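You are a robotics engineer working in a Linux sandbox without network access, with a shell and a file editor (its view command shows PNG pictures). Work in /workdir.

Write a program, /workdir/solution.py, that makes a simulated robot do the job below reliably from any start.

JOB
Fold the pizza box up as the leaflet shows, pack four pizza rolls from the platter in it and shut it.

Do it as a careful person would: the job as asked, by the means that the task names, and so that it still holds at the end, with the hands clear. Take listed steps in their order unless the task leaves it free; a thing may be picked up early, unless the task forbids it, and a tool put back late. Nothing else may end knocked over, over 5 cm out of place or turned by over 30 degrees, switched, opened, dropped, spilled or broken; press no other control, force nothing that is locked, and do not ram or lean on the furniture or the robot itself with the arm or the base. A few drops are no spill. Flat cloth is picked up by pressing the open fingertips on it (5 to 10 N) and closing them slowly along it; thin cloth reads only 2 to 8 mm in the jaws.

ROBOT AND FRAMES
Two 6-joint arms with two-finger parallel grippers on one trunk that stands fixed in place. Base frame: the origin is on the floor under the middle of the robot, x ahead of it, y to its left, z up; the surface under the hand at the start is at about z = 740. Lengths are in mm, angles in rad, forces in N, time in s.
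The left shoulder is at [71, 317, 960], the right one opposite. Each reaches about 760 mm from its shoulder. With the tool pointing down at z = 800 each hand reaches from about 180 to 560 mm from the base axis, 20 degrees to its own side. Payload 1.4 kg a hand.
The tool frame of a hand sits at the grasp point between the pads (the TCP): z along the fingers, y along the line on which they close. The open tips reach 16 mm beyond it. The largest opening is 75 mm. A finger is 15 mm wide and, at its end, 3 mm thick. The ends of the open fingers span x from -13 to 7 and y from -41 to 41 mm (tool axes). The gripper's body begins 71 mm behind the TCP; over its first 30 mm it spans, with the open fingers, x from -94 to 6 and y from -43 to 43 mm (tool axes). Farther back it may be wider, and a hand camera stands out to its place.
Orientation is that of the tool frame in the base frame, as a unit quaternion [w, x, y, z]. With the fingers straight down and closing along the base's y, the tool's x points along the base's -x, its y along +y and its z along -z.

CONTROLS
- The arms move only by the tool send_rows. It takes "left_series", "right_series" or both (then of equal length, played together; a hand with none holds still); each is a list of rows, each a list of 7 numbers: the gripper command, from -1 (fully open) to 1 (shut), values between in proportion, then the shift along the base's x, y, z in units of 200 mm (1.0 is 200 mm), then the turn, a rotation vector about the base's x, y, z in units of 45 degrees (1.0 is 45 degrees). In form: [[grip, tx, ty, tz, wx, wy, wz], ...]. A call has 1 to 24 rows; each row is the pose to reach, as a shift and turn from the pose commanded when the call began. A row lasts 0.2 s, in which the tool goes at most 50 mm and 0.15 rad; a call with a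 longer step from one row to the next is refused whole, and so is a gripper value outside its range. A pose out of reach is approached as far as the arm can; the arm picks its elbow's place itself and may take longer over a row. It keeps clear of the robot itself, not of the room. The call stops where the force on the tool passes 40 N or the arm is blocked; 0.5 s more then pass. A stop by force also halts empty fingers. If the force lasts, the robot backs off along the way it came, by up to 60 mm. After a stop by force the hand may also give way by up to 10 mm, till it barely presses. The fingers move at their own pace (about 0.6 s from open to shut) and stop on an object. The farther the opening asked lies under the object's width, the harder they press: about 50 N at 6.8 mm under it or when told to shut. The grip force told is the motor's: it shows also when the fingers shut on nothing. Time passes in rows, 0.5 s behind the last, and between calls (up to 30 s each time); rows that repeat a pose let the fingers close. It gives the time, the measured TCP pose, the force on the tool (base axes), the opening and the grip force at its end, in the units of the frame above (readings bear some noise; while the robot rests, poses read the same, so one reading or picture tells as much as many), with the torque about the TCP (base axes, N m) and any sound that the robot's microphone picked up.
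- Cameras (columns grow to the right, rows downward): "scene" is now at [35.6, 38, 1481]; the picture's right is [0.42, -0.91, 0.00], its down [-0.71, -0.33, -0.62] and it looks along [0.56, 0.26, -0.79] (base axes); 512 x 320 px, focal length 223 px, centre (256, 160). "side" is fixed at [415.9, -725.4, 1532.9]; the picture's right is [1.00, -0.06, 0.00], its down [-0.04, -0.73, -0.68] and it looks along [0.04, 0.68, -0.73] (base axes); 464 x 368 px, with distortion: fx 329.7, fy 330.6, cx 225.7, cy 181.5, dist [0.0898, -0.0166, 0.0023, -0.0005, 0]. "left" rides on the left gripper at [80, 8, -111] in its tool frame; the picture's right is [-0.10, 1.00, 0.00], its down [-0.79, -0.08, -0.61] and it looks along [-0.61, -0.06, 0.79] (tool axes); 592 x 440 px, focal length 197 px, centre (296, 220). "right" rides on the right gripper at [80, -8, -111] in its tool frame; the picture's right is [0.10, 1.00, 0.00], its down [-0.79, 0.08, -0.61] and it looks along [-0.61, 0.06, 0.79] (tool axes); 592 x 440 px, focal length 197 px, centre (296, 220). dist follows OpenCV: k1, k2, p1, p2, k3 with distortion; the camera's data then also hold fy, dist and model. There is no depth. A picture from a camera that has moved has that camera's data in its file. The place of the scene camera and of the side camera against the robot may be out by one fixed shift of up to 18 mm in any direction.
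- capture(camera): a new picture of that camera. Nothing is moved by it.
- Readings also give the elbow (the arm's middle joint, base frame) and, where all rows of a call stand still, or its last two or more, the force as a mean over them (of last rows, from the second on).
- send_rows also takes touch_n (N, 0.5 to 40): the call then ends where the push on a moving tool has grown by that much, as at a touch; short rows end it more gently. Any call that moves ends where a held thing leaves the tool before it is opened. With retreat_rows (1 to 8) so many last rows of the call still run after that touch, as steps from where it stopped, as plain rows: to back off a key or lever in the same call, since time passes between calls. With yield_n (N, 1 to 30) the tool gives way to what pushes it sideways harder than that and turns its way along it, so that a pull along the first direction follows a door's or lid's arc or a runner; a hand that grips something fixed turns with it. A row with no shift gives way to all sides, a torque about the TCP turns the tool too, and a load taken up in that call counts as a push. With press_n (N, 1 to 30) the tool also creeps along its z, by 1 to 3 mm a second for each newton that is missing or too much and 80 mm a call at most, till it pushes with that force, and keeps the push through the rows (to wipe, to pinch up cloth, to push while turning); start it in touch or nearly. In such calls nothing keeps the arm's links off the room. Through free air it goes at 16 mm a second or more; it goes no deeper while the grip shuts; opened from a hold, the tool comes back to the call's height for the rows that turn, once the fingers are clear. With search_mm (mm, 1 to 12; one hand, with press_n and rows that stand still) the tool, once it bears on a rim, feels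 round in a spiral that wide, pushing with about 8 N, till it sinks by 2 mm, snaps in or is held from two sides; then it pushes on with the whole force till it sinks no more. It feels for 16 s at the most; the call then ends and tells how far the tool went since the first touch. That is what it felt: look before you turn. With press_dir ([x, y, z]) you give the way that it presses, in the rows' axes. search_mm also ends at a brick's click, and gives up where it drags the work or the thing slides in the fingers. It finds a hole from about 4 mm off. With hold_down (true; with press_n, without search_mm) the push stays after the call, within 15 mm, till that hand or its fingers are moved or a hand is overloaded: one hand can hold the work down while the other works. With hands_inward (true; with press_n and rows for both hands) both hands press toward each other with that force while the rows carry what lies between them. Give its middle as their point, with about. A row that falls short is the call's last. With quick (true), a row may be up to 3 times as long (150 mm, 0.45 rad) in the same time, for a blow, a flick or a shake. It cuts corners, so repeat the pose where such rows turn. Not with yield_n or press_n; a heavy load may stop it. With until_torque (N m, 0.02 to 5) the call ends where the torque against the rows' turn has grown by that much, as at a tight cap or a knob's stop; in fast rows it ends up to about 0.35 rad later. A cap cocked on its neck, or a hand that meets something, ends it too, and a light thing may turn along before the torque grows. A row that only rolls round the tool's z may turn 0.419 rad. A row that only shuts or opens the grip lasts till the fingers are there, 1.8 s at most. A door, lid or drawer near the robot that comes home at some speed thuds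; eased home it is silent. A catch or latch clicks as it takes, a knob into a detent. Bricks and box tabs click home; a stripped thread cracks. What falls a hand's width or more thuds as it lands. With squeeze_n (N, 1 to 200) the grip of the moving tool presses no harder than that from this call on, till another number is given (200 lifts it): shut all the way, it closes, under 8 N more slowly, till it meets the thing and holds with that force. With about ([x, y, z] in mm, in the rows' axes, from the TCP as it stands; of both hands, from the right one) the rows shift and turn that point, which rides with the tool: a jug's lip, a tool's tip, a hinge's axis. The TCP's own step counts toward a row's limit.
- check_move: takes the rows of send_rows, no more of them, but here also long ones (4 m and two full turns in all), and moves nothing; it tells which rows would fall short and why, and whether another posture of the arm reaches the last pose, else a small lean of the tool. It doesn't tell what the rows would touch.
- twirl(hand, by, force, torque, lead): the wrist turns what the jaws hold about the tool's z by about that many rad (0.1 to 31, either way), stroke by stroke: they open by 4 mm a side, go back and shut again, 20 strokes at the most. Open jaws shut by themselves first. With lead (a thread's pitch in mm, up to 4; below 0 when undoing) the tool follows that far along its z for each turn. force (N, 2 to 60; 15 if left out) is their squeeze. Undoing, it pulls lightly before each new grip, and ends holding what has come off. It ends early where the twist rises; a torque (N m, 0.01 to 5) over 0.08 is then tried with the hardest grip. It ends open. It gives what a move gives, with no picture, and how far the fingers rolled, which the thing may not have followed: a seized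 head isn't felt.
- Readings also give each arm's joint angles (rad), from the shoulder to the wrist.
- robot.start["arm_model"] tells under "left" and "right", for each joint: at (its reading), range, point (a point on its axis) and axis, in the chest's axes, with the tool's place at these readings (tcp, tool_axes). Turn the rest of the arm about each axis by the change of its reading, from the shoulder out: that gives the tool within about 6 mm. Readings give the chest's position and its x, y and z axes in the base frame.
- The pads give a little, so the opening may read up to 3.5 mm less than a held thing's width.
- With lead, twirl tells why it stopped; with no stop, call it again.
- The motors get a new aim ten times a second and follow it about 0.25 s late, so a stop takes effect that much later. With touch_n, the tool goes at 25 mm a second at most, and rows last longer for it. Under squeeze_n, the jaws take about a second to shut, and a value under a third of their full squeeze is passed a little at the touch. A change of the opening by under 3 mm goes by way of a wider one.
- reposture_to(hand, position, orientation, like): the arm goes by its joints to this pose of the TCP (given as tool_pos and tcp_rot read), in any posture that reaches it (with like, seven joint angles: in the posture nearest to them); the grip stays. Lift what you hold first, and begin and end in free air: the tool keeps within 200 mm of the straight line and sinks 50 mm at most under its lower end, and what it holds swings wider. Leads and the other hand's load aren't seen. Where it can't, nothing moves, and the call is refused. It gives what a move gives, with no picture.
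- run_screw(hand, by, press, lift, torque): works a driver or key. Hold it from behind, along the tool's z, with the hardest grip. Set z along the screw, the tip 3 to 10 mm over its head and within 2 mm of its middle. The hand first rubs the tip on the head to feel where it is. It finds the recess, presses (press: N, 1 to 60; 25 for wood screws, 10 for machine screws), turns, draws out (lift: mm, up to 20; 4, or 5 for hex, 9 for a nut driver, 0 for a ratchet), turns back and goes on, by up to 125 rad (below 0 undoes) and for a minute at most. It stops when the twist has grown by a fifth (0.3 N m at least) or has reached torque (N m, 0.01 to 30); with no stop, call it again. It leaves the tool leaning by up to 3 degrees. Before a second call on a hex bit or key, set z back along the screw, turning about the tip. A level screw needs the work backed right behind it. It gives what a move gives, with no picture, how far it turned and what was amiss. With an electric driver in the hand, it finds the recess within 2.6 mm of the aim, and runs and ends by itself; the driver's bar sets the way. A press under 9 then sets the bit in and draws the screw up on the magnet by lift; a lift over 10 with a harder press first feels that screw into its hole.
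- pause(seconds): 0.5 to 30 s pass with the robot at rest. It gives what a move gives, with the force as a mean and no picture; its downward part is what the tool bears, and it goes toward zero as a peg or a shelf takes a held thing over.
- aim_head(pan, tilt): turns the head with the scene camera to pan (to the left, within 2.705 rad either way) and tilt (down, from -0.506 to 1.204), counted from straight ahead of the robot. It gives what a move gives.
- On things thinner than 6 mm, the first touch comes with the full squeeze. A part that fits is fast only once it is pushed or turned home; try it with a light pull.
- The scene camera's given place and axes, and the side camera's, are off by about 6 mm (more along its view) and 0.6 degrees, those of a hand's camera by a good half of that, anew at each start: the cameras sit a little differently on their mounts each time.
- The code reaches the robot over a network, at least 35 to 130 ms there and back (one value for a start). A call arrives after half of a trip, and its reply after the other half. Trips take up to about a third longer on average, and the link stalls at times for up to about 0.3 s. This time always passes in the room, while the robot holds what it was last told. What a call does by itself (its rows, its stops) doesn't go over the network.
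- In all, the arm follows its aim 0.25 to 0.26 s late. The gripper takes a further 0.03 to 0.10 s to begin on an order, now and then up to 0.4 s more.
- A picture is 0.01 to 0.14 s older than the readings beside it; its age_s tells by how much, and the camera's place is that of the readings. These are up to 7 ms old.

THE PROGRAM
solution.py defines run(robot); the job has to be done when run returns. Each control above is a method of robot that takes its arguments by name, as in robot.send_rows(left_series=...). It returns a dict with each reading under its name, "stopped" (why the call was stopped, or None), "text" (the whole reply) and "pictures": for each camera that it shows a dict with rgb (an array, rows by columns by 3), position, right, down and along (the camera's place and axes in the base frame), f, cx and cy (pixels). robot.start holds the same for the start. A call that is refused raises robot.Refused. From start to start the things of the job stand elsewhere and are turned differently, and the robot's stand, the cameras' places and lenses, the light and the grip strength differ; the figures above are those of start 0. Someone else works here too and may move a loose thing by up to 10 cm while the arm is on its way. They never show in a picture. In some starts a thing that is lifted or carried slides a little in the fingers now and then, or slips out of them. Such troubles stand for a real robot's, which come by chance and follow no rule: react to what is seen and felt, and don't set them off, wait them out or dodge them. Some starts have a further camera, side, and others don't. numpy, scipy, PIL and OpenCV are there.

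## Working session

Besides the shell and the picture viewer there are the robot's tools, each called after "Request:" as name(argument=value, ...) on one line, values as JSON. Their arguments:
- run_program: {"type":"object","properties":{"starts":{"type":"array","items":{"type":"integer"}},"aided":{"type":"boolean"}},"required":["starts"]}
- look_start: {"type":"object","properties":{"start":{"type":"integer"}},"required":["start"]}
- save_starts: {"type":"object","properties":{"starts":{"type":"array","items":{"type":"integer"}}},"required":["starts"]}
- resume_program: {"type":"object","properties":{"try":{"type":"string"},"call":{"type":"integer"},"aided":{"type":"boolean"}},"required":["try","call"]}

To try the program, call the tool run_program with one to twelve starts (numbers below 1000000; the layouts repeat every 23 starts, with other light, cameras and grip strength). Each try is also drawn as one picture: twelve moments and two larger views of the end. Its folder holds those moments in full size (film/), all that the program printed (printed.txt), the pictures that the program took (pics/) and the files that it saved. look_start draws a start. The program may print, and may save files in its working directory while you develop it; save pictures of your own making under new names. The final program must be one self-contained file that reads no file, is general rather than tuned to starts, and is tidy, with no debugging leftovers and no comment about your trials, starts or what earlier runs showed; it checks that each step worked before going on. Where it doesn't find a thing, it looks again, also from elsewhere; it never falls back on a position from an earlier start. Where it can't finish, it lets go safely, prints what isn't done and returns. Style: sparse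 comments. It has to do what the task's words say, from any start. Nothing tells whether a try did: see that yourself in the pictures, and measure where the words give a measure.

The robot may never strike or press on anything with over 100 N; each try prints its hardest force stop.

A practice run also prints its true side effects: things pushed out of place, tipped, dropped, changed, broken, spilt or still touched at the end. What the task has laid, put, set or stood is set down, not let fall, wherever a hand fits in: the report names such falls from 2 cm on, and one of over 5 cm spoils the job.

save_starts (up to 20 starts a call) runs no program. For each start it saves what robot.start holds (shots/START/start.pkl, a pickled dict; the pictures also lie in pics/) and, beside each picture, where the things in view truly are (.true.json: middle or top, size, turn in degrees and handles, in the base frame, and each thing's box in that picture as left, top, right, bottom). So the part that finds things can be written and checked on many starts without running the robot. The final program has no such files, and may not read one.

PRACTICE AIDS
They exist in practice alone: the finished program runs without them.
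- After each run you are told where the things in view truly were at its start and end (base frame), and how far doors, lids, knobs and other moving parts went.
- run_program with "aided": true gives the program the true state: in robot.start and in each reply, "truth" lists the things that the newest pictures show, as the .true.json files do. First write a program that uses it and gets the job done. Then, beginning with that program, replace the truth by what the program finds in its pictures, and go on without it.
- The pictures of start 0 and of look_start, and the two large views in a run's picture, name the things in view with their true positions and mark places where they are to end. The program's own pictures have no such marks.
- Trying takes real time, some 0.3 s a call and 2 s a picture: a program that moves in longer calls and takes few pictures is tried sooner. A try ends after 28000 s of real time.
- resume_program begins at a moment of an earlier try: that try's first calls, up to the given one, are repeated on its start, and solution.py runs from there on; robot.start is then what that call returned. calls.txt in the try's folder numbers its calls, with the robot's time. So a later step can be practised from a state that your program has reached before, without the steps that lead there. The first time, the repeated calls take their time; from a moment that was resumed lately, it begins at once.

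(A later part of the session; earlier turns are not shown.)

```bash
cd /workdir; ls; ls dev; wc -l dev/*.py; cat dev/core.py
```

```text
dev
pics
runs
shots
solution.py
start0
tmp
bot.py
bot2.py
bot3.py
cal2.py
cal3.py
cal4.py
calfit.py
core.py
est.py
exp.py
job.py
kin.py
mont.py
o
rep.py
v.py
vis0.py
world.py
   58 dev/bot.py
   38 dev/bot2.py
   89 dev/bot3.py
   18 dev/cal2.py
   26 dev/cal3.py
   18 dev/cal4.py
   28 dev/calfit.py
  162 dev/core.py
  221 dev/est.py
    6 dev/exp.py
  125 dev/job.py
   65 dev/kin.py
   18 dev/mont.py
   16 dev/rep.py
   12 dev/v.py
   58 dev/vis0.py
   56 dev/world.py
 1014 total
import copy,sys,glob,pickle,itertools
from bot import Log,load,blend
from world import *
np.set_printoptions(precision=1,suppress=True,linewidth=220,legacy='1.25')
L_,R_=H
def other(h): return H[h=='left']
def up(M,dz): return T(None,[0,0,dz])@M
def back(M,d): return M@T(None,[0,0,-d])
HOME={h:T(DOWN,[215,-610*SIGN[h],950]) for h in H}
STIFF=np.array([80,80,80,10,10,10])
class Stuck(Exception): pass
class Core:
    def __init__(s,robot):
        s.r=robot; s.last=robot.start; s.e=Est(robot.start); s.cmd={h:s.read(h) for h in H}; s.gap={h:75. for h in H}
        s.bias={h:np.zeros(3) for h in H}; s.unsure={}; s.rng=np.random.default_rng(0); s.back=610; s.k=0; s.th={}; s.note(robot.start)
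    def read(s,h): return pose_of(s.last,h)
    def q(s,h): return ik(h,s.read(h))[0]
    @property
    def B(s): return s.e.box()
    @property
    def ang(s): return s.e.x[ANG]
    def at(s,h): return inv(s.B)@s.e.true(h,s.q(h))
    def jaws(s,h): return s.last[h+'_finger_gap']
    def aim(s,h,M,F=None,y=0):
        A=s.e.aim(h,T(None,s.bias[h])@s.B@M)
        if F is None: return A
        q=ik(h,A)[0]; _,pt,ax=axes(h,q)
        dq=np.cross(ax,(ap(A,[1,y,16])-pt)/1000)@(s.B[:3,:3]@F)/STIFF; X=fk(h,q+dq)
        over=max(1,np.linalg.norm(X[:3,3]-A[:3,3])/105,abs(X[2,3]-A[2,3])/75,np.linalg.norm(logr(X[:3,:3]@A[:3,:3].T))/.36)
        return fk(h,q+dq/over)
    def play(s,h,way,step=40,turn=.13,**kw):
        A,g=s.cmd[h],s.gap[h]; rows=[]
        for B,gb in way:
            g=g if gb is None else gb
            n=int(max(np.linalg.norm(B[:3,3]-A[:3,3])/step,np.linalg.norm(logr(B[:3,:3]@A[:3,:3].T))/turn))+1
            rows+=[(blend(A,B,k/n),g) for k in range(1,n+1)]; A=B
        m=iks(h,[M for M,_ in rows])[1]
        if m<-.03 and s.last['t']>getattr(s,'tr',0)+10: s.tr=s.last['t']; print('REACH',h,round(m,2))
        if m<-.25: raise Stuck('a pose is out of reach')
        size=-(-len(rows)//-(-len(rows)//24))
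        for i in range(0,len(rows),size):
            A=s.cmd[h]; part=rows[i:i+size]
            a=[[float(np.clip(1-g/37.5,-1,1)),*map(float,(M[:3,3]-A[:3,3])/200),*map(float,logr(M[:3,:3]@A[:3,:3].T)/(np.pi/4))] for M,g in part]
            r=s.last=s.r.send_rows(**{h+'_series':a},**kw); s.note(r); s.cmd[h],s.gap[h]=part[-1]
            extra=[l[:150] for l in r['text'].split('\n') if not l.startswith(('t:','left_','right_','chest','head','left joints','right joints','stops so'))]
            if extra: print('   >',r['t'],extra)
            if r['stopped']: s.cmd[h]=s.read(h); return False
        return True
    def move(s,h,way,**kw): return s.play(h,[(s.aim(h,w[0],*w[2:]),w[1]) for w in way],**kw)
    def to(s,h,M,g=None,F=None,y=0,**kw): return s.move(h,[(M,g,F,y)],**kw)
    def wait(s,h,rows): return s.play(h,[(s.cmd[h],None)]*rows)
    def exact(s,h,M,g=None,tol=1.):
        for k in range(4):
            s.to(h,M,g); err=s.B[:3,:3]@(M-s.at(h))[:3,3]
            if np.linalg.norm(err)<tol or k==3: break
            s.bias[h]+=np.clip(err*.8,-8,8)
    def room(s,h,Q,g,skip=(),B=None,ang=None,fine=True,others=None):
        """least clearance of each posture from the room, the card and the other arm"""
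        P,r=spheres(h,Q,g); o=other(h); d=to_card(P,r,s.B if B is None else B,s.ang if ang is None else ang,skip)
        apart=[to_arm(P,r,*spheres(o,q,s.jaws(o)))-10 for q in([s.q(o)] if others is None else others)]
        return np.min([to_room(P,r,s.back),d[:,:None if fine else -NF].min(1),*apart],0)
    def travel(s,h,M,g=None):
        s.bias[h]=np.zeros(3); g=s.gap[h] if g is None else g; A,B=s.read(h),s.aim(h,M); q0,q1=ik(h,A)[0],ik(h,B)[0]
        real=lambda Q:Q+s.e.dq(h,q1,s.e.x)
        def judge(via):
            pts=[q0,*via,q1]; Q=np.vstack([np.linspace(a,b,int(abs(b-a).max()/.07)+2)[1:] for a,b in zip(pts,pts[1:])])
            d=s.room(h,real(Q),g); far=[abs(Q-q).max(1)*120 for q in(q0,q1)]
            need=np.minimum(22,np.minimum(ends[0]-3+far[0]*.5,ends[1]-3+far[1]*.5))
            return (d-need).min(),Q
        ends=s.room(h,real(np.array([q0,q1])),g); best=judge([])
        for k in range(150):
            if best[0]>=0: break
            dz=[30,60,100,150][k%4]; via=[]
            for X,q in((A,q0),(B,q1)):
                v,m=ik(h,up(X,dz)); via.append(v if m>0 else q-[0,dz/400,0,0,0,0])
            if k>3: via=[via[0],(via[0]+via[1])/2+s.rng.normal(0,.35,6)*[1,1,1,1.5,1.5,1],via[1]][k%3==0:3-(k%5==0)]
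            best=max(best,judge(np.clip(via,LIM[:,0]+.05,LIM[:,1]-.05)),key=lambda t:t[0])
        if best[0]<0: print('TIGHT',h,best[0].round(),ends.round())
        Q=best[1]
        s.resync(h); ok=s.play(h,[(fk(h,q),g) for q in Q[(len(Q)-1)%2::2]],step=48,turn=.145)
        if s.resync(h): ok=s.play(h,[(B,g)])
        return ok
    def resync(s,h):
        D=inv(s.cmd[h])@s.read(h)
        if np.linalg.norm(D[:3,3])<11 and np.linalg.norm(logr(D[:3,:3]))<.05: return False
        print('RESYNC',D[:3,3]); s.cmd[h]=s.read(h); return True
    def home(s,h): s.travel(h,inv(s.B)@HOME[h],75)
    def choose(s,hands,options,make,g=30,skip=(),cost=lambda o:0,others=None):
        """the arm and option whose poses keep best within reach and clear"""
        out=[]
        for h,o in itertools.product(hands,options):
            Q,m=iks(h,[s.aim(h,M) for M in make(*o)])
            c=s.room(h,Q+s.e.dq(h,Q[0],s.e.x),g,skip,fine=False,others=others).min() if m>0 else 0
            out.append((min(m/.25,c/15,1)-5*(m<.02)-2*(c<0)-cost(o)-.02*abs(Q[0]-s.q(h)).max(),h,o,round(m,2),round(c)))
        t=max(out,key=lambda t:t[0])
        if s.loud or t[0]<.3: print('  choose',round(t[0],2),*t[1:])
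        return t[1],t[2]
    def snap(s,h):
        r=s.r.capture(camera=h); s.note(r); return s.q(h),r['pictures'][h],inv(s.read(h))@camT(r['pictures'][h])
    def hidden(s,p,C,hands):
        mask=np.zeros(p['rgb'].shape[:2],np.uint8)
        for o in hands:
            P,rr=spheres(o,s.q(o),s.jaws(o)); Pc=ap(inv(C),P[0])
            for u,z,a in zip(proj(p,Pc),Pc,rr):
                if z[2]>a+20: cv2.circle(mask,tuple(int(v) for v in u),int((a+12)*p['f']*np.linalg.norm(z)/z[2]**2),1,-1)
        return mask
    def fit(s,h,shot=None):
        """updates the estimate from a picture of the hand's camera, if the picture bears it out"""
        q,p,_=shot or s.snap(h); pic=Pic(p,s.hidden(p,camT(p),[other(h)])); s.e.moved(h,q); s.k+=1; A=s.e.true(h,q); x0=s.e.x[:3].copy(); res=[]
        merit=lambda n,share,chi:n*(1.5-.5/max(share,.1))-.3*chi
        def priors():
            for wide in(0,1,2.5):
                e=copy.deepcopy(s.e); i=np.arange(NX)[PLAY[h]]; e.P[i,i]+=(wide*SPLAY)**2; e.shake(5*wide,2*wide); yield e,1-.04*wide
            for v in locate(pic,s.e.camera(h,q,s.e.x)[0],s.ang,x0,126,40):
                e=copy.deepcopy(s.e); e.place(v[1:],8,3); yield e,.8
        for k,(prior,trust) in enumerate(priors()):
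            e=copy.deepcopy(prior); r=e.update(h,q,pic,s.unsure); res.append((merit(*r)*trust,r,prior,e)); _,r,prior,e=max(res,key=lambda t:t[0])
            if r[0]>40 and r[1]>(.84 if k<2 else .72): break
        changed=dict(s.unsure); new={}
        for n in HINGES:
            good,seen=e.share.get(n,(0,0))
            if n in changed or r[1]>.55 and seen>=12 and good<.3*seen:
                lo,hi=changed.get(n,(-9,111)); A0=np.r_[e.ang(n),np.arange(lo,hi+1,3.)]; score=e.scan(h,q,pic,n,A0)-abs(A0-A0[0])/20
                if n in changed or score.max()>score[0]+8: new[n]=A0[score.argmax()]; prior.guess(n,new[n],3); e.x[4+HINGES.index(n)]=rad(new[n])
        if new: start=e.x; e=copy.deepcopy(prior); r=e.update(h,q,pic,start=start)
        copy.deepcopy(e).update(h,q,pic,start=e.x,draw=f'o{s.k:02d}.png')
        ok=r[0]>40 and r[1]>.66
        if ok: s.e=e; s.unsure={}
        err={SH[n]:(e.ang(SH[n]),t['now']) for n,t in s.fresh.items() if n in SH}; bad=' '.join(f'{n}:{a:.0f}/{b:.0f}' for n,(a,b) in err.items() if abs(a-b)>4 or n in new)
        if s.loud or not ok or len(res)>3 or set(new)-set(changed) or max([abs(a-b) for a,b in err.values()]+[0])>7: print(f'  look {s.k} {h[0]}',[round(t[0]) for t in res],r,'hand',(e.true(h,q)-A)[:3,3],'box',(e.x[:3]-x0)*[1,1,57.3],bad,'' if ok else 'LOST')
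        return ok
    def look(s,h,**spans):
        """finds the box again; spans: for hinges just worked on, the least, likeliest and greatest angle"""
        for n,(lo,a,hi) in spans.items(): s.e.guess(n,a,4); s.unsure[n]=(lo,hi)
        if s.fit(h): return True
        s.e.shake(10,4)
        for X,Y,z in((0,30,130),(-120,30,150),(60,40,110),(-200,40,120)):
            make=lambda az,fl,lean:[presser(X,Y,az,lean,fl,z)]
            _,o=s.choose([h],itertools.product(range(0,360,45),(0,1),(15,35)),make,30); s.travel(h,make(*o)[0])
            if s.fit(h): return False
        raise Stuck('the box is not to be seen')
    def reach(s,h,options,make,g,cost=lambda o:0,clear=20,others=None):
        """goes to the first pose of the best option, and makes sure that the box is still there"""
        options=list(options)
        for k in range(4):
            _,o=s.choose([h],options,make,clear,NAMES,cost,others); B=s.B; s.travel(h,make(*o)[0],g); stayed=s.look(h); D=inv(B)@s.B
            if stayed and np.linalg.norm(D[:3,3])<15 and abs(D[0,1])<.08: return o
        raise Stuck('the box does not stay put')
    def note(s,r):
        if r.get('truth'): s.fresh={t['name'].replace('pizza box ',''):t for t in r['truth']}; s.th.update(s.fresh)
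    def say(s,tag,h,Hf=None,y=0):
        t=s.th['pizza box']; M=s.at(h) if Hf is None else inv(Hf)@s.at(h); R=(s.B if Hf is None else s.B@Hf)[:3,:3]
        print(f"{tag} t{s.last['t']} {h[0]}{ap(M,[.5,y*s.jaws(h)/2,16])} ph{np.degrees(np.arctan2(-M[2,2],-M[1,2])):.0f} g{s.jaws(h)}/{s.last[h+'_finger_force']:.0f} F{(np.array(s.last[h+'_force'])@R).round()} box{np.int_(t['centre'])},{t['yaw']%360-180:.0f},{t['tilt']}",' '.join(f"{SH[n]}={t['now']:.0f}" for n,t in s.fresh.items() if n in SH and abs(t['now'])>1.5 and(s.show is None or SH[n] in s.show)))
    show=None; loud=0; unsure={}
SH={'right side':'nS','left side':'fS','right front ear':'nFE','left front ear':'fFE','right back ear':'nBE','left back ear':'fBE','front wall':'FW','wall top':'WT','inner wall':'IW','back wall':'BW','lid':'LID','right lid wing':'nW','left lid wing':'fW','lid flap':'FL'}
def mark(b,name):
    pickle.dump({**{k:v for k,v in b.__dict__.items() if k not in('r','last')},'n':b.r.n},open(f'ck_{name}.pkl','wb')); print('MARK',name,b.r.n)
def begin(cls,robot,ck=None):
    robot=Log(robot); sys.stdout=open('out.txt','w',buffering=1)
    if ck is None: return cls(robot)
    d=pickle.load(open(glob.glob(f'/workdir/runs/{ck[0]}*/ck_{ck[1]}.pkl')[0],'rb'))
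    b=cls.__new__(cls); b.r=robot; b.last=robot.start; robot.n=d.pop('n'); b.__dict__.update(d); b.unsure={}; return b
```

```bash
cd /workdir; cat dev/job.py; cat dev/exp.py; cat dev/world.py
```

```text
from core import *
def side(flip): return -1 if flip else 1
def pol(r,a): return r*np.array([np.cos(rad(a)),np.sin(rad(a))])
SPAN={'S':(0,-45,45),'W':(-10,20,-40),'L':(0,-35,35)}
class Job(Core):
    slow=0
    def cheat_start(s):
        b=s.th['pizza box']; s.e.x[:3]=[*b['centre'][:2],rad(b['yaw']-90)]
        s.survey(R_)
    def now(s,n): return [t['now'] for k,t in s.th.items() if SH.get(k)==n][0]
    def survey(s,h):
        spots=[(-20,0,50,0),(-130,20,90,20),(-230,30,90,20),(-30,30,70,20)] if h==R_ else[(100,10,60,15),(110,30,90,25),(150,0,60,35)]; shots=[]
        for k,(X,Y,z,lean) in enumerate(spots):
            make=lambda az,fl:[presser(X,Y,az,lean,fl,z)]
            _,o=s.choose([h],itertools.product(range(60*k,360,180) if h==R_ else range(20*k,360,60),(0,1)),make,75); s.travel(h,make(*o)[0],75); shots.append(s.snap(h))
        s.e.TC[h]=hand_eye([p for _,p,_ in shots],shots[0][2])
        if s.e.TC[h] is None: raise Stuck('no eye')
        if not sum(s.fit(h,shot) for shot in shots): raise Stuck('survey')
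    def pinch(s,n,N=21,top=118,phi=86,sq=13):
        w=WIDTH[n[-1]]; a0=s.e.ang(n); d=min(68-w,22)
        Hf=lambda:crease(s.ang,n); pose=lambda x,fl,phi,g:finger(Hf(),x,-d,1.5,phi,g,fl,0,-1); g=w*np.cos(rad(a0))+d; g0=min(g+6,75)
        h=R_; o=s.reach(h,itertools.product(SPAN[n[-1]],(0,1)),lambda *o:[up(pose(*o,phi,g0),45),pose(*o,phi,g0),pose(*o,top,50)],g0,lambda o:abs(o[0])/200,70)
        y=-side(o[1]); F=lambda k:Hf()[:3,:3]@[0,-3*k,-N*k]; a0=s.now(n)
        def st():
            M=inv(Hf())@s.at(h); return f"{np.degrees(np.arctan2(-M[2,2],-M[1,2])):.1f} {ap(M,[.5,y*s.jaws(h)/2,16])[1:]} g{s.jaws(h)}/{s.last[h+'_finger_force']:.0f} F{(np.array(s.last[h+'_force'])@(s.B@Hf())[:3,:3]).round()[1:]}"
        s.exact(h,up(pose(*o,phi,g0),10),g0); held=False; log=[]
        if s.move(h,[(up(pose(*o,phi,g0),4),g0)]+[(pose(*o,phi,g0),g0,F(k),y*g0/2) for k in(0,.15,.4,.7,1)]):
            log.append(st())
            if s.move(h,[(pose(*o,phi,g),g-25,F(1),y*g/2)]*3,squeeze_n=sq):
                log.append(st())
                if s.move(h,[(pose(*o,u,g-(u-87)**2/200),g-25,F(1),y*g/2) for u in np.linspace(phi,top,6)[1:]],turn=.149,step=49): s.wait(h,2)
                held=s.last[h+'_finger_force']>4; log.append(f'g{s.jaws(h)} a{s.now(n)}')
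        s.to(h,s.at(h),g0,None,squeeze_n=200); s.to(h,up(pose(*o,90,g0),45),g0); s.e.shake(3,1)
        print(f'pinch {n} {o} N{N} sq{sq} phi{phi} a{a0}',' | '.join(log),'=>',s.now(n))
        a=s.e.ang(n); s.look(h,**{n:(a-3,a+10,a+24)}); return held
    def crimp(s,n,leans=(55,65,75,84),hold=15):
        w=WIDTH[n[-1]]; Hf=lambda:crease(s.ang,n)
        def depth(a0,phi): return min((w*np.sin(rad(a0))-.5)/np.sin(rad(phi)),w*.45)
        def pose(x,fl,a,phi,l,g): return finger(Hf(),x,*(pol(w,a)-pol(l,phi)+pol(1.5,phi-90)),phi,g,fl)
        def make(x,fl,phi,turn):
            a0=s.e.ang(n); phi=max(phi,a0); l=depth(a0,phi); return [back(pose(x,fl,a0,phi,l,20),45)]+[pose(x,fl,a,max(a,phi),l,20) for a in(a0,90,turn)]
        h=R_; o=s.reach(h,itertools.product(SPAN[n[-1]],(0,1),leans,(120,127,134,141,147)),make,30,lambda o:abs(o[0])/200+(max(o[2],s.e.ang(n))-45)/150-o[3]/60)
        a0=s.e.ang(n); phi=max(o[2],a0); turn=o[3]; l=depth(a0,phi); P=lambda a,ph,g:pose(*o[:2],a,ph,l,g)
        g=min(l*np.tan(rad(phi-a0))+3,w*.8); out=T(None,Hf()[:3,:3]@[0,*pol(3,phi-90)]); print('crimp',n,o,'l',round(l),'g',round(g)); y=side(o[1]); s.show=[n]
        s.exact(h,back(out@P(a0,phi,g+7),l+8),g+7,1.5); s.exact(h,out@P(a0,phi,g+7),g+7)
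        s.move(h,[(P(a0,phi,g),0)]*2); s.say('shut',h,Hf(),y)
        if s.jaws(h)<.8:
            s.to(h,back(P(a0,phi,g),45),30); s.e.shake(5,2); s.look(h,**{n:(0,a0-4,a0+6)}); return False
        s.move(h,[(P(t,max(t,phi),3),0) for t in np.linspace(a0,turn,12)[1:]]); s.wait(h,hold); s.say('held',h,Hf(),y); held=.8<s.jaws(h)<5
        rest=max(turn*.57,phi-10); X=P(rest,max(rest,phi),3)
        s.move(h,[(P(t,max(t,phi),3),0) for t in np.linspace(turn,rest,6)[1:]]); s.to(h,X,25); s.to(h,up(X,45))
        s.e.shake(8,3); s.look(h,**{n:(turn*.57-15,turn*.56,turn*.57+3) if held else(a0-6,a0+10,75)}); return held
    def squeeze(s,n,peak,top=122,N=22,hold=3):
        w=WIDTH[n[-1]]; Hf=lambda:crease(s.ang,n); edge=w*np.cos(rad(s.e.ang(n)))+1.5; d=min(68-edge,40); g=d+edge; t=top-90
        pose=lambda x,fl,phi,g:finger(Hf(),x,-d,1.5,phi,g,fl,0,-1); end=(1.5+d*np.sin(rad(peak))+1.5*np.cos(rad(peak)))/np.sin(rad(peak-t))
        h=R_; o=s.reach(h,itertools.product(SPAN[n[-1]],(0,1)),lambda *o:[up(pose(*o,95,75),60),pose(*o,95,75),pose(*o,top,50)],75,lambda o:abs(o[0])/200,70)
        y=-side(o[1]); F=Hf()[:3,:3]@[0,-2,-N]; F2=Hf()[:3,:3]@[0,-6,-N]; s.show=[n]; print('squeeze',n,o,'d',round(d),'end',round(end,1))
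        s.exact(h,up(pose(*o,95,75),10),75,2); s.move(h,[(pose(*o,95,75),75,F*k,y*37) for k in(0,.3,.65,1)])
        s.move(h,[(pose(*o,u,k),k,F,y*k/2) for u,k in zip(np.linspace(95,top,6),np.linspace(70,g-5,6))]); s.say('rolled',h,Hf(),y)
        ks=np.linspace(g-9,end-1.5,int((g-end-8)/4)); s.move(h,[(pose(*o,top,k),k,F2,y*k/2) for k in ks]); s.say('shut',h,Hf(),y); s.last=s.r.pause(seconds=hold); s.note(s.last); s.say('held',h,Hf(),y)
        s.move(h,[(pose(*o,top,k),k,F,y*k/2) for k in np.linspace(end+5,g-5,5)]+[(pose(*o,100,70),70)]); s.to(h,up(pose(*o,95,70),60))
        s.e.shake(4,2); s.look(h,**{n:(s.e.ang(n)-4,peak*.55,97)})
    def shift(s,goal,n='nS',x=-45):
        w=WIDTH['S']; pose=lambda fl,p,lean:finger(crease(s.ang,n),x,*pol(w-24,s.e.ang(n)),s.e.ang(n)+lean,0,fl,p,0)
        def way():
            D=inv(s.B)@goal; return [blend(np.eye(4),D,t) for t in np.linspace(0,1,int(max(np.linalg.norm(D[:3,3])/15,abs(logr(D[:3,:3])[2])/.06))+2)]
        W=way(); make=lambda *o:[up(pose(*o),45)]+[X@pose(*o) for X in(W[0],W[len(W)//2],W[-1])]
        h=R_; o=s.reach(h,itertools.product((0,1),(0,-20,20),(0,10)),make,30,lambda o:abs(o[1])/100+o[2]/50,30)
        M=pose(*o); s.exact(h,M,30,1.5); s.move(h,[(M,0)]*2); A=s.at(h)
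        s.move(h,[(X@M,0) for X in way()[1:]]); s.show=[n]; s.say('shifted',h); C=s.at(h)@inv(A); N=s.B@C
        s.to(h,C@M,30); s.to(h,up(C@M,45)); s.e.x[:3]=[*N[:2,3],np.arctan2(N[1,0],N[0,0])]; s.e.shake(6,4); s.look(h)
    def fold(s,n,goal):
        phis=itertools.cycle((86,85.2,86.8,86,84.5,87.5)); squeezed=0
        for k in range(12):
            a=s.e.ang(n)
            if a>=goal or squeezed and a>goal-6: return
            if a<15: s.pinch(n,phi=next(phis))
            elif a<52:
                if not s.crimp(n): s.pinch(n,phi=next(phis))
            else: s.squeeze(n,158); squeezed+=1
        raise Stuck(n)
    def ear(s,n):
        m=1 if n[0]=='n' else -1; e=1 if n[1]=='F' else -1; h=R_
        def pose(fl,a,wall=90):
            y,z=pol(31.4,wall); R=rz(90-90*e-m*e*a)
            return T(R@rz(180*fl)@DOWN,[e*93.3,m*(91.6+y),z+1.5]+R@[45 if fl else 37,0,16])
        make=lambda fl,lead,top:[up(pose(fl,s.e.ang(n)+lead),40)]+[pose(fl,a) for a in np.linspace(s.e.ang(n)+lead,top,9)]
        fl,lead,top=s.reach(h,itertools.product((0,1),(0,8,16,24),(162,155,148,140,125,110)),make,30,lambda o:o[1]/100-o[2]/50)
        a0=s.e.ang(n)+lead; M=pose(fl,a0,s.e.ang(n[0]+'S')); g=26+lead; s.exact(h,M,g,1.5); s.move(h,[(M,0)]*2); s.show=[n,n[0]+'S']; held=s.jaws(h)>.8; rest=a0
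        if held:
            s.move(h,[(pose(fl,a),0) for a in np.linspace(a0,top,int((top-a0)/8)+2)],turn=.149); s.wait(h,8); s.say(f'{n} {fl} {lead} {top}',h); rest=top*.52
            s.move(h,[(pose(fl,a),0) for a in np.linspace(top,rest,int((top-rest)/8)+2)[1:]],turn=.149)
        M=pose(fl,rest,86); s.to(h,M,26); s.to(h,up(M,40))
        s.e.shake(4,2); s.look(h,**{n:(a0-lead-3,rest,rest+9)}); print('ear',n,s.e.ang(n).round(),s.now(n))
    def settle(s,goal,tol=18):
        for k in range(3):
            D=inv(s.B)@goal
            if np.linalg.norm(D[:2,3])<tol and abs(logr(D[:3,:3])[2])<rad(5): return
            s.shift(goal)
    def hold(s):
        pose=lambda fl,phi,p,z=1.5:finger(crease(s.ang,'FW'),0,86,z,phi,0,fl,p,0)
        h=L_; o=s.reach(h,itertools.product((0,1),(45,52),(0,-15,15)),lambda *o:[pose(*o,40),pose(*o)],0,lambda o:o[1]/200+abs(o[2])/150)
        s.exact(h,pose(*o,10),0,2); s.move(h,[(pose(*o,3),0,[0,0,-k]) for k in(0,3,6,8)]); s.say('hold',h)
        return pose(*o,60)
    def front(s):
        Hf=lambda:crease(s.ang,'FW')
        wall=lambda x,fl,p:finger(crease(s.ang,'nS'),x,*pol(26,s.e.ang('nS')),s.e.ang('nS')+2,0,fl,p,0)
        def pose(fl,p,I,O=None,phi=45):
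            d=np.subtract(I if O is None else O,I); g=np.linalg.norm(d)
            return finger(Hf(),0,*I,90+np.degrees(np.arctan2(d[1],d[0])) if g else phi,g,fl,p,-1),g
        lift=[(87,10),(86,25),(80,40),(68,55),(53,69),(35,79),(15,85),(-6,85),(-24,77)]
        roll=[((-35,64),(1.5,36)),((-39,50),(1.5,24)),((-36,35),(1.5,17)),((-27,23),(1.5,16)),((-15,16),(1.5,15)),((-8,14),(1.5,14))]
        make=lambda *o:[pose(*o,I)[0] for I in lift[::2]]+[pose(*o,*r)[0] for r in roll]+[up(pose(*o,*roll[-1])[0],60)]
        _,o=s.choose([L_],itertools.product((0,1),(0,-10,10,-20,20)),make,30,NAMES,lambda o:abs(o[1])/50)
        Q=iks(L_,[s.aim(L_,M) for M in make(*o)])[0]; s.travel(L_,pose(*o,(125,45))[0],0)
        w=s.reach(R_,itertools.product((-68,68),(0,1),(0,-15,15,-30,30)),lambda *w:[up(wall(*w),45),wall(*w)],30,lambda w:abs(w[2])/200+wall(*w)[0,3]/200,30,Q)
        print('front',o,w); M=wall(*w); s.exact(R_,M,30,1.5); s.move(R_,[(M,0)]*2); s.e.guess('nS',s.e.ang('nS'),3); s.e.shake(2,1); s.look(L_); s.show=['FW','WT','IW','nS','fS','nFE','fFE']
        M=s.cmd[R_]; s.play(R_,[(s.B@about([-96.6,0,0],[0,-rad(8),0])@inv(s.B)@M,0)],step=8); s.say('pitched',R_)
        s.exact(L_,pose(*o,(118,12))[0],0,2); s.move(L_,[pose(*o,lift[0])],step=15); s.say('under',L_,Hf()); s.snap(L_)
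        s.play(R_,[(up(M,-5),0)],step=8); s.say('down',R_)
        for I in lift[1:]: s.move(L_,[pose(*o,I)],step=10); s.say(f'{I}',L_,Hf())
        for r in roll: s.move(L_,[pose(*o,*r)],step=6); s.say(f'{r}',L_,Hf(),-side(o[0]))
        X=pose(*o,*roll[-1])[0]; s.move(L_,[(X,0)]*2); s.say('shut',L_,Hf()); s.to(L_,X,35); s.say('open',L_,Hf()); s.to(L_,up(X,60))
        for n in('FW','WT','IW','nS','fS','nFE','fFE'): s.e.guess(n,90,3)
        s.e.shake(4,2); s.look(L_); s.play(R_,[(M,30)]); s.play(R_,[(up(M,50),30)]); s.say('end',R_)
from job import *
G=T(rz(90),[385,-195,740])
def run(robot):
    s=begin(Job,robot,('039','nS'))
    for hold in(10,30,30):
        s.squeeze('nS',152,hold=hold); print('HOLD',hold,s.now('nS'),s.now('nFE'))
from est import *
def spin(axis,a):
    c,s=np.cos(a),np.sin(a); M=np.tile(np.eye(4),(len(a),1,1)); i,j=(axis+1)%3,(axis+2)%3
    M[:,i,i]=M[:,j,j]=c; M[:,j,i]=s; M[:,i,j]=-s; return M
def links(h,Q):
    s=SIGN[h]; Q=np.atleast_2d(Q).T; A=np.eye(4); F=[]
    for p,ax,a in(([60,-300*s,960],2,s*Q[0]),([20,0,0],1,Q[1]),([0,0,264],1,Q[2]-np.pi/2),([245,0,60],1,Q[3]-np.pi/2),([0,0,-74],0,-s*(Q[4]-np.pi/2)),([0,0,0],2,-s*Q[5])):
        A=A@T(None,p)@spin(ax,a); F.append(A)
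    return F+[A@T(DOWN,[-44,0,-166.3])]
def row(a,b,r,n): return [[*c,r] for c in np.linspace(a,b,n)]
ARM=[(1,row([0,0,60],[0,0,264],45,5)),(2,row([0,0,0],[50,0,60],45,2)+row([90,0,60],[245,0,60],40,5)),(3,row([0,0,0],[60,0,-25],42,2)+row([70,0,-74],[0,0,-74],38,3))]
BODY=row([-44,0,-166],[-44,0,-110],34,3)+row([20,0,-128],[85,0,-118],21,4)+[c for y in(-32,0,32) for c in row([-78,y,-76],[-10,y,-76],18,3)]
def fingers(g):
    return [c for s in(-1,1) for x0,x1,z,r,n in((-4,4,13.5,2.5,2),(-16,3,0,3.5,3),(-31,0,-20,6.5,3),(-48,-5,-40,12,3)) for c in row([x0,s*(g/2+r*.8),z],[x1,s*(g/2+r*.8),z],r,n)]
def spheres(h,Q,g):
    F=links(h,Q); out=[]; rr=[]
    for i,b in ARM+[(6,BODY+fingers(g))]:
        b=np.array(b,float); out.append(np.einsum('nij,kj->nki',F[i][:,:3,:3],b[:,:3])+F[i][:,None,:3,3]); rr.append(b[:,3])
    return np.concatenate(out,1),np.concatenate(rr)
NF=len(fingers(0))
def boxdist(P,lo,hi): return np.linalg.norm(np.maximum(np.maximum(np.subtract(lo,P),P-hi),0),axis=-1)
def to_room(P,r,back=610):
    d=np.minimum(boxdist(P[:,5:],[-300,-430,0],[180,430,880]),boxdist(P[:,5:],[-100,-90,880],[90,90,1600]))
    d=np.minimum(d,(back-P[:,5:,0]+.25*(P[:,5:,2]-740))*.97)
    return (d-r[5:]).min(1)
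def to_card(P,r,B,ang,skip=()):
    F=frames(ang); d=P[...,2]-B[2,3]
    for n,(nn,c) in zip(NAMES,HULL):
        if n in skip: continue
        X=ap(inv(B@F[n]),P); d=np.minimum(d,np.hypot(np.maximum((X[...,:2]@nn.T-c).max(-1),0),X[...,2])-1.5)
    return d-r
def to_arm(P,r,P2,r2):
    k=r>10; k2=r2>10; k[-NF::NF//2]=True; k2[-NF::NF//2]=True
    return (np.linalg.norm(P[:,k,None]-P2[:,None,k2],axis=-1)-r[k,None]-r2[k2]).min((1,2))
def iks(h,Ms):
    s=[ik(h,M) for M in Ms]; return np.array([q for q,_ in s]),min(m for _,m in s)
def angles(**kw): return rad([kw.get(n,0) for n in HINGES])
def crease(ang,n):
    par,pt,way,_=PANELS[n]; y=np.array([*way,0.])
    return frames(ang)[par]@T(np.c_[np.cross(y,UP),y,UP],[*pt,0])
def finger(Hf,x,y,z,phi,g,flip=0,pitch=0,outer=1):
    """the tip of the outer (1) or inner (-1) finger, or the middle (0), at x y z of a crease's frame"""
    R=rx(phi-90)@ry(pitch)@rz(180*flip)@DOWN; side=outer*(-1 if flip else 1); lead=np.clip(.5+R[2,0]*-60,-7,6) if pitch else .5
    return Hf@T(R,np.array([x,y,z],float)-R@[lead,side*g/2,16])
def presser(X,Y,az,lean,flip,z=3):
    return finger(T(rz(az),[X,Y,0]),0,0,z,90,0,flip,lean,0)
WIDTH={'S':48.3,'W':39.8,'L':39.3}
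def wipe_path(w,a0,top,phi0=90):
    """outer tip in the crease's frame: angle, y, z, hand angle"""
    out=[]
    for a in np.linspace(a0,top,int((top-a0)/9)+2):
        phi=np.interp(a,[40,90],[phi0,90]); d=lambda t:np.array([np.cos(rad(t)),np.sin(rad(t))])
        l0=min((w*np.sin(rad(a0))+1.5)/np.sin(rad(phi0)),.4*w); l=np.interp(a,[45,85],[l0,.4*w])
        p=w*d(a)-l*d(max(phi,a))+1.5*d(a-90)*min(a/60,1)
        out.append((a,*p,phi))
    return out
```

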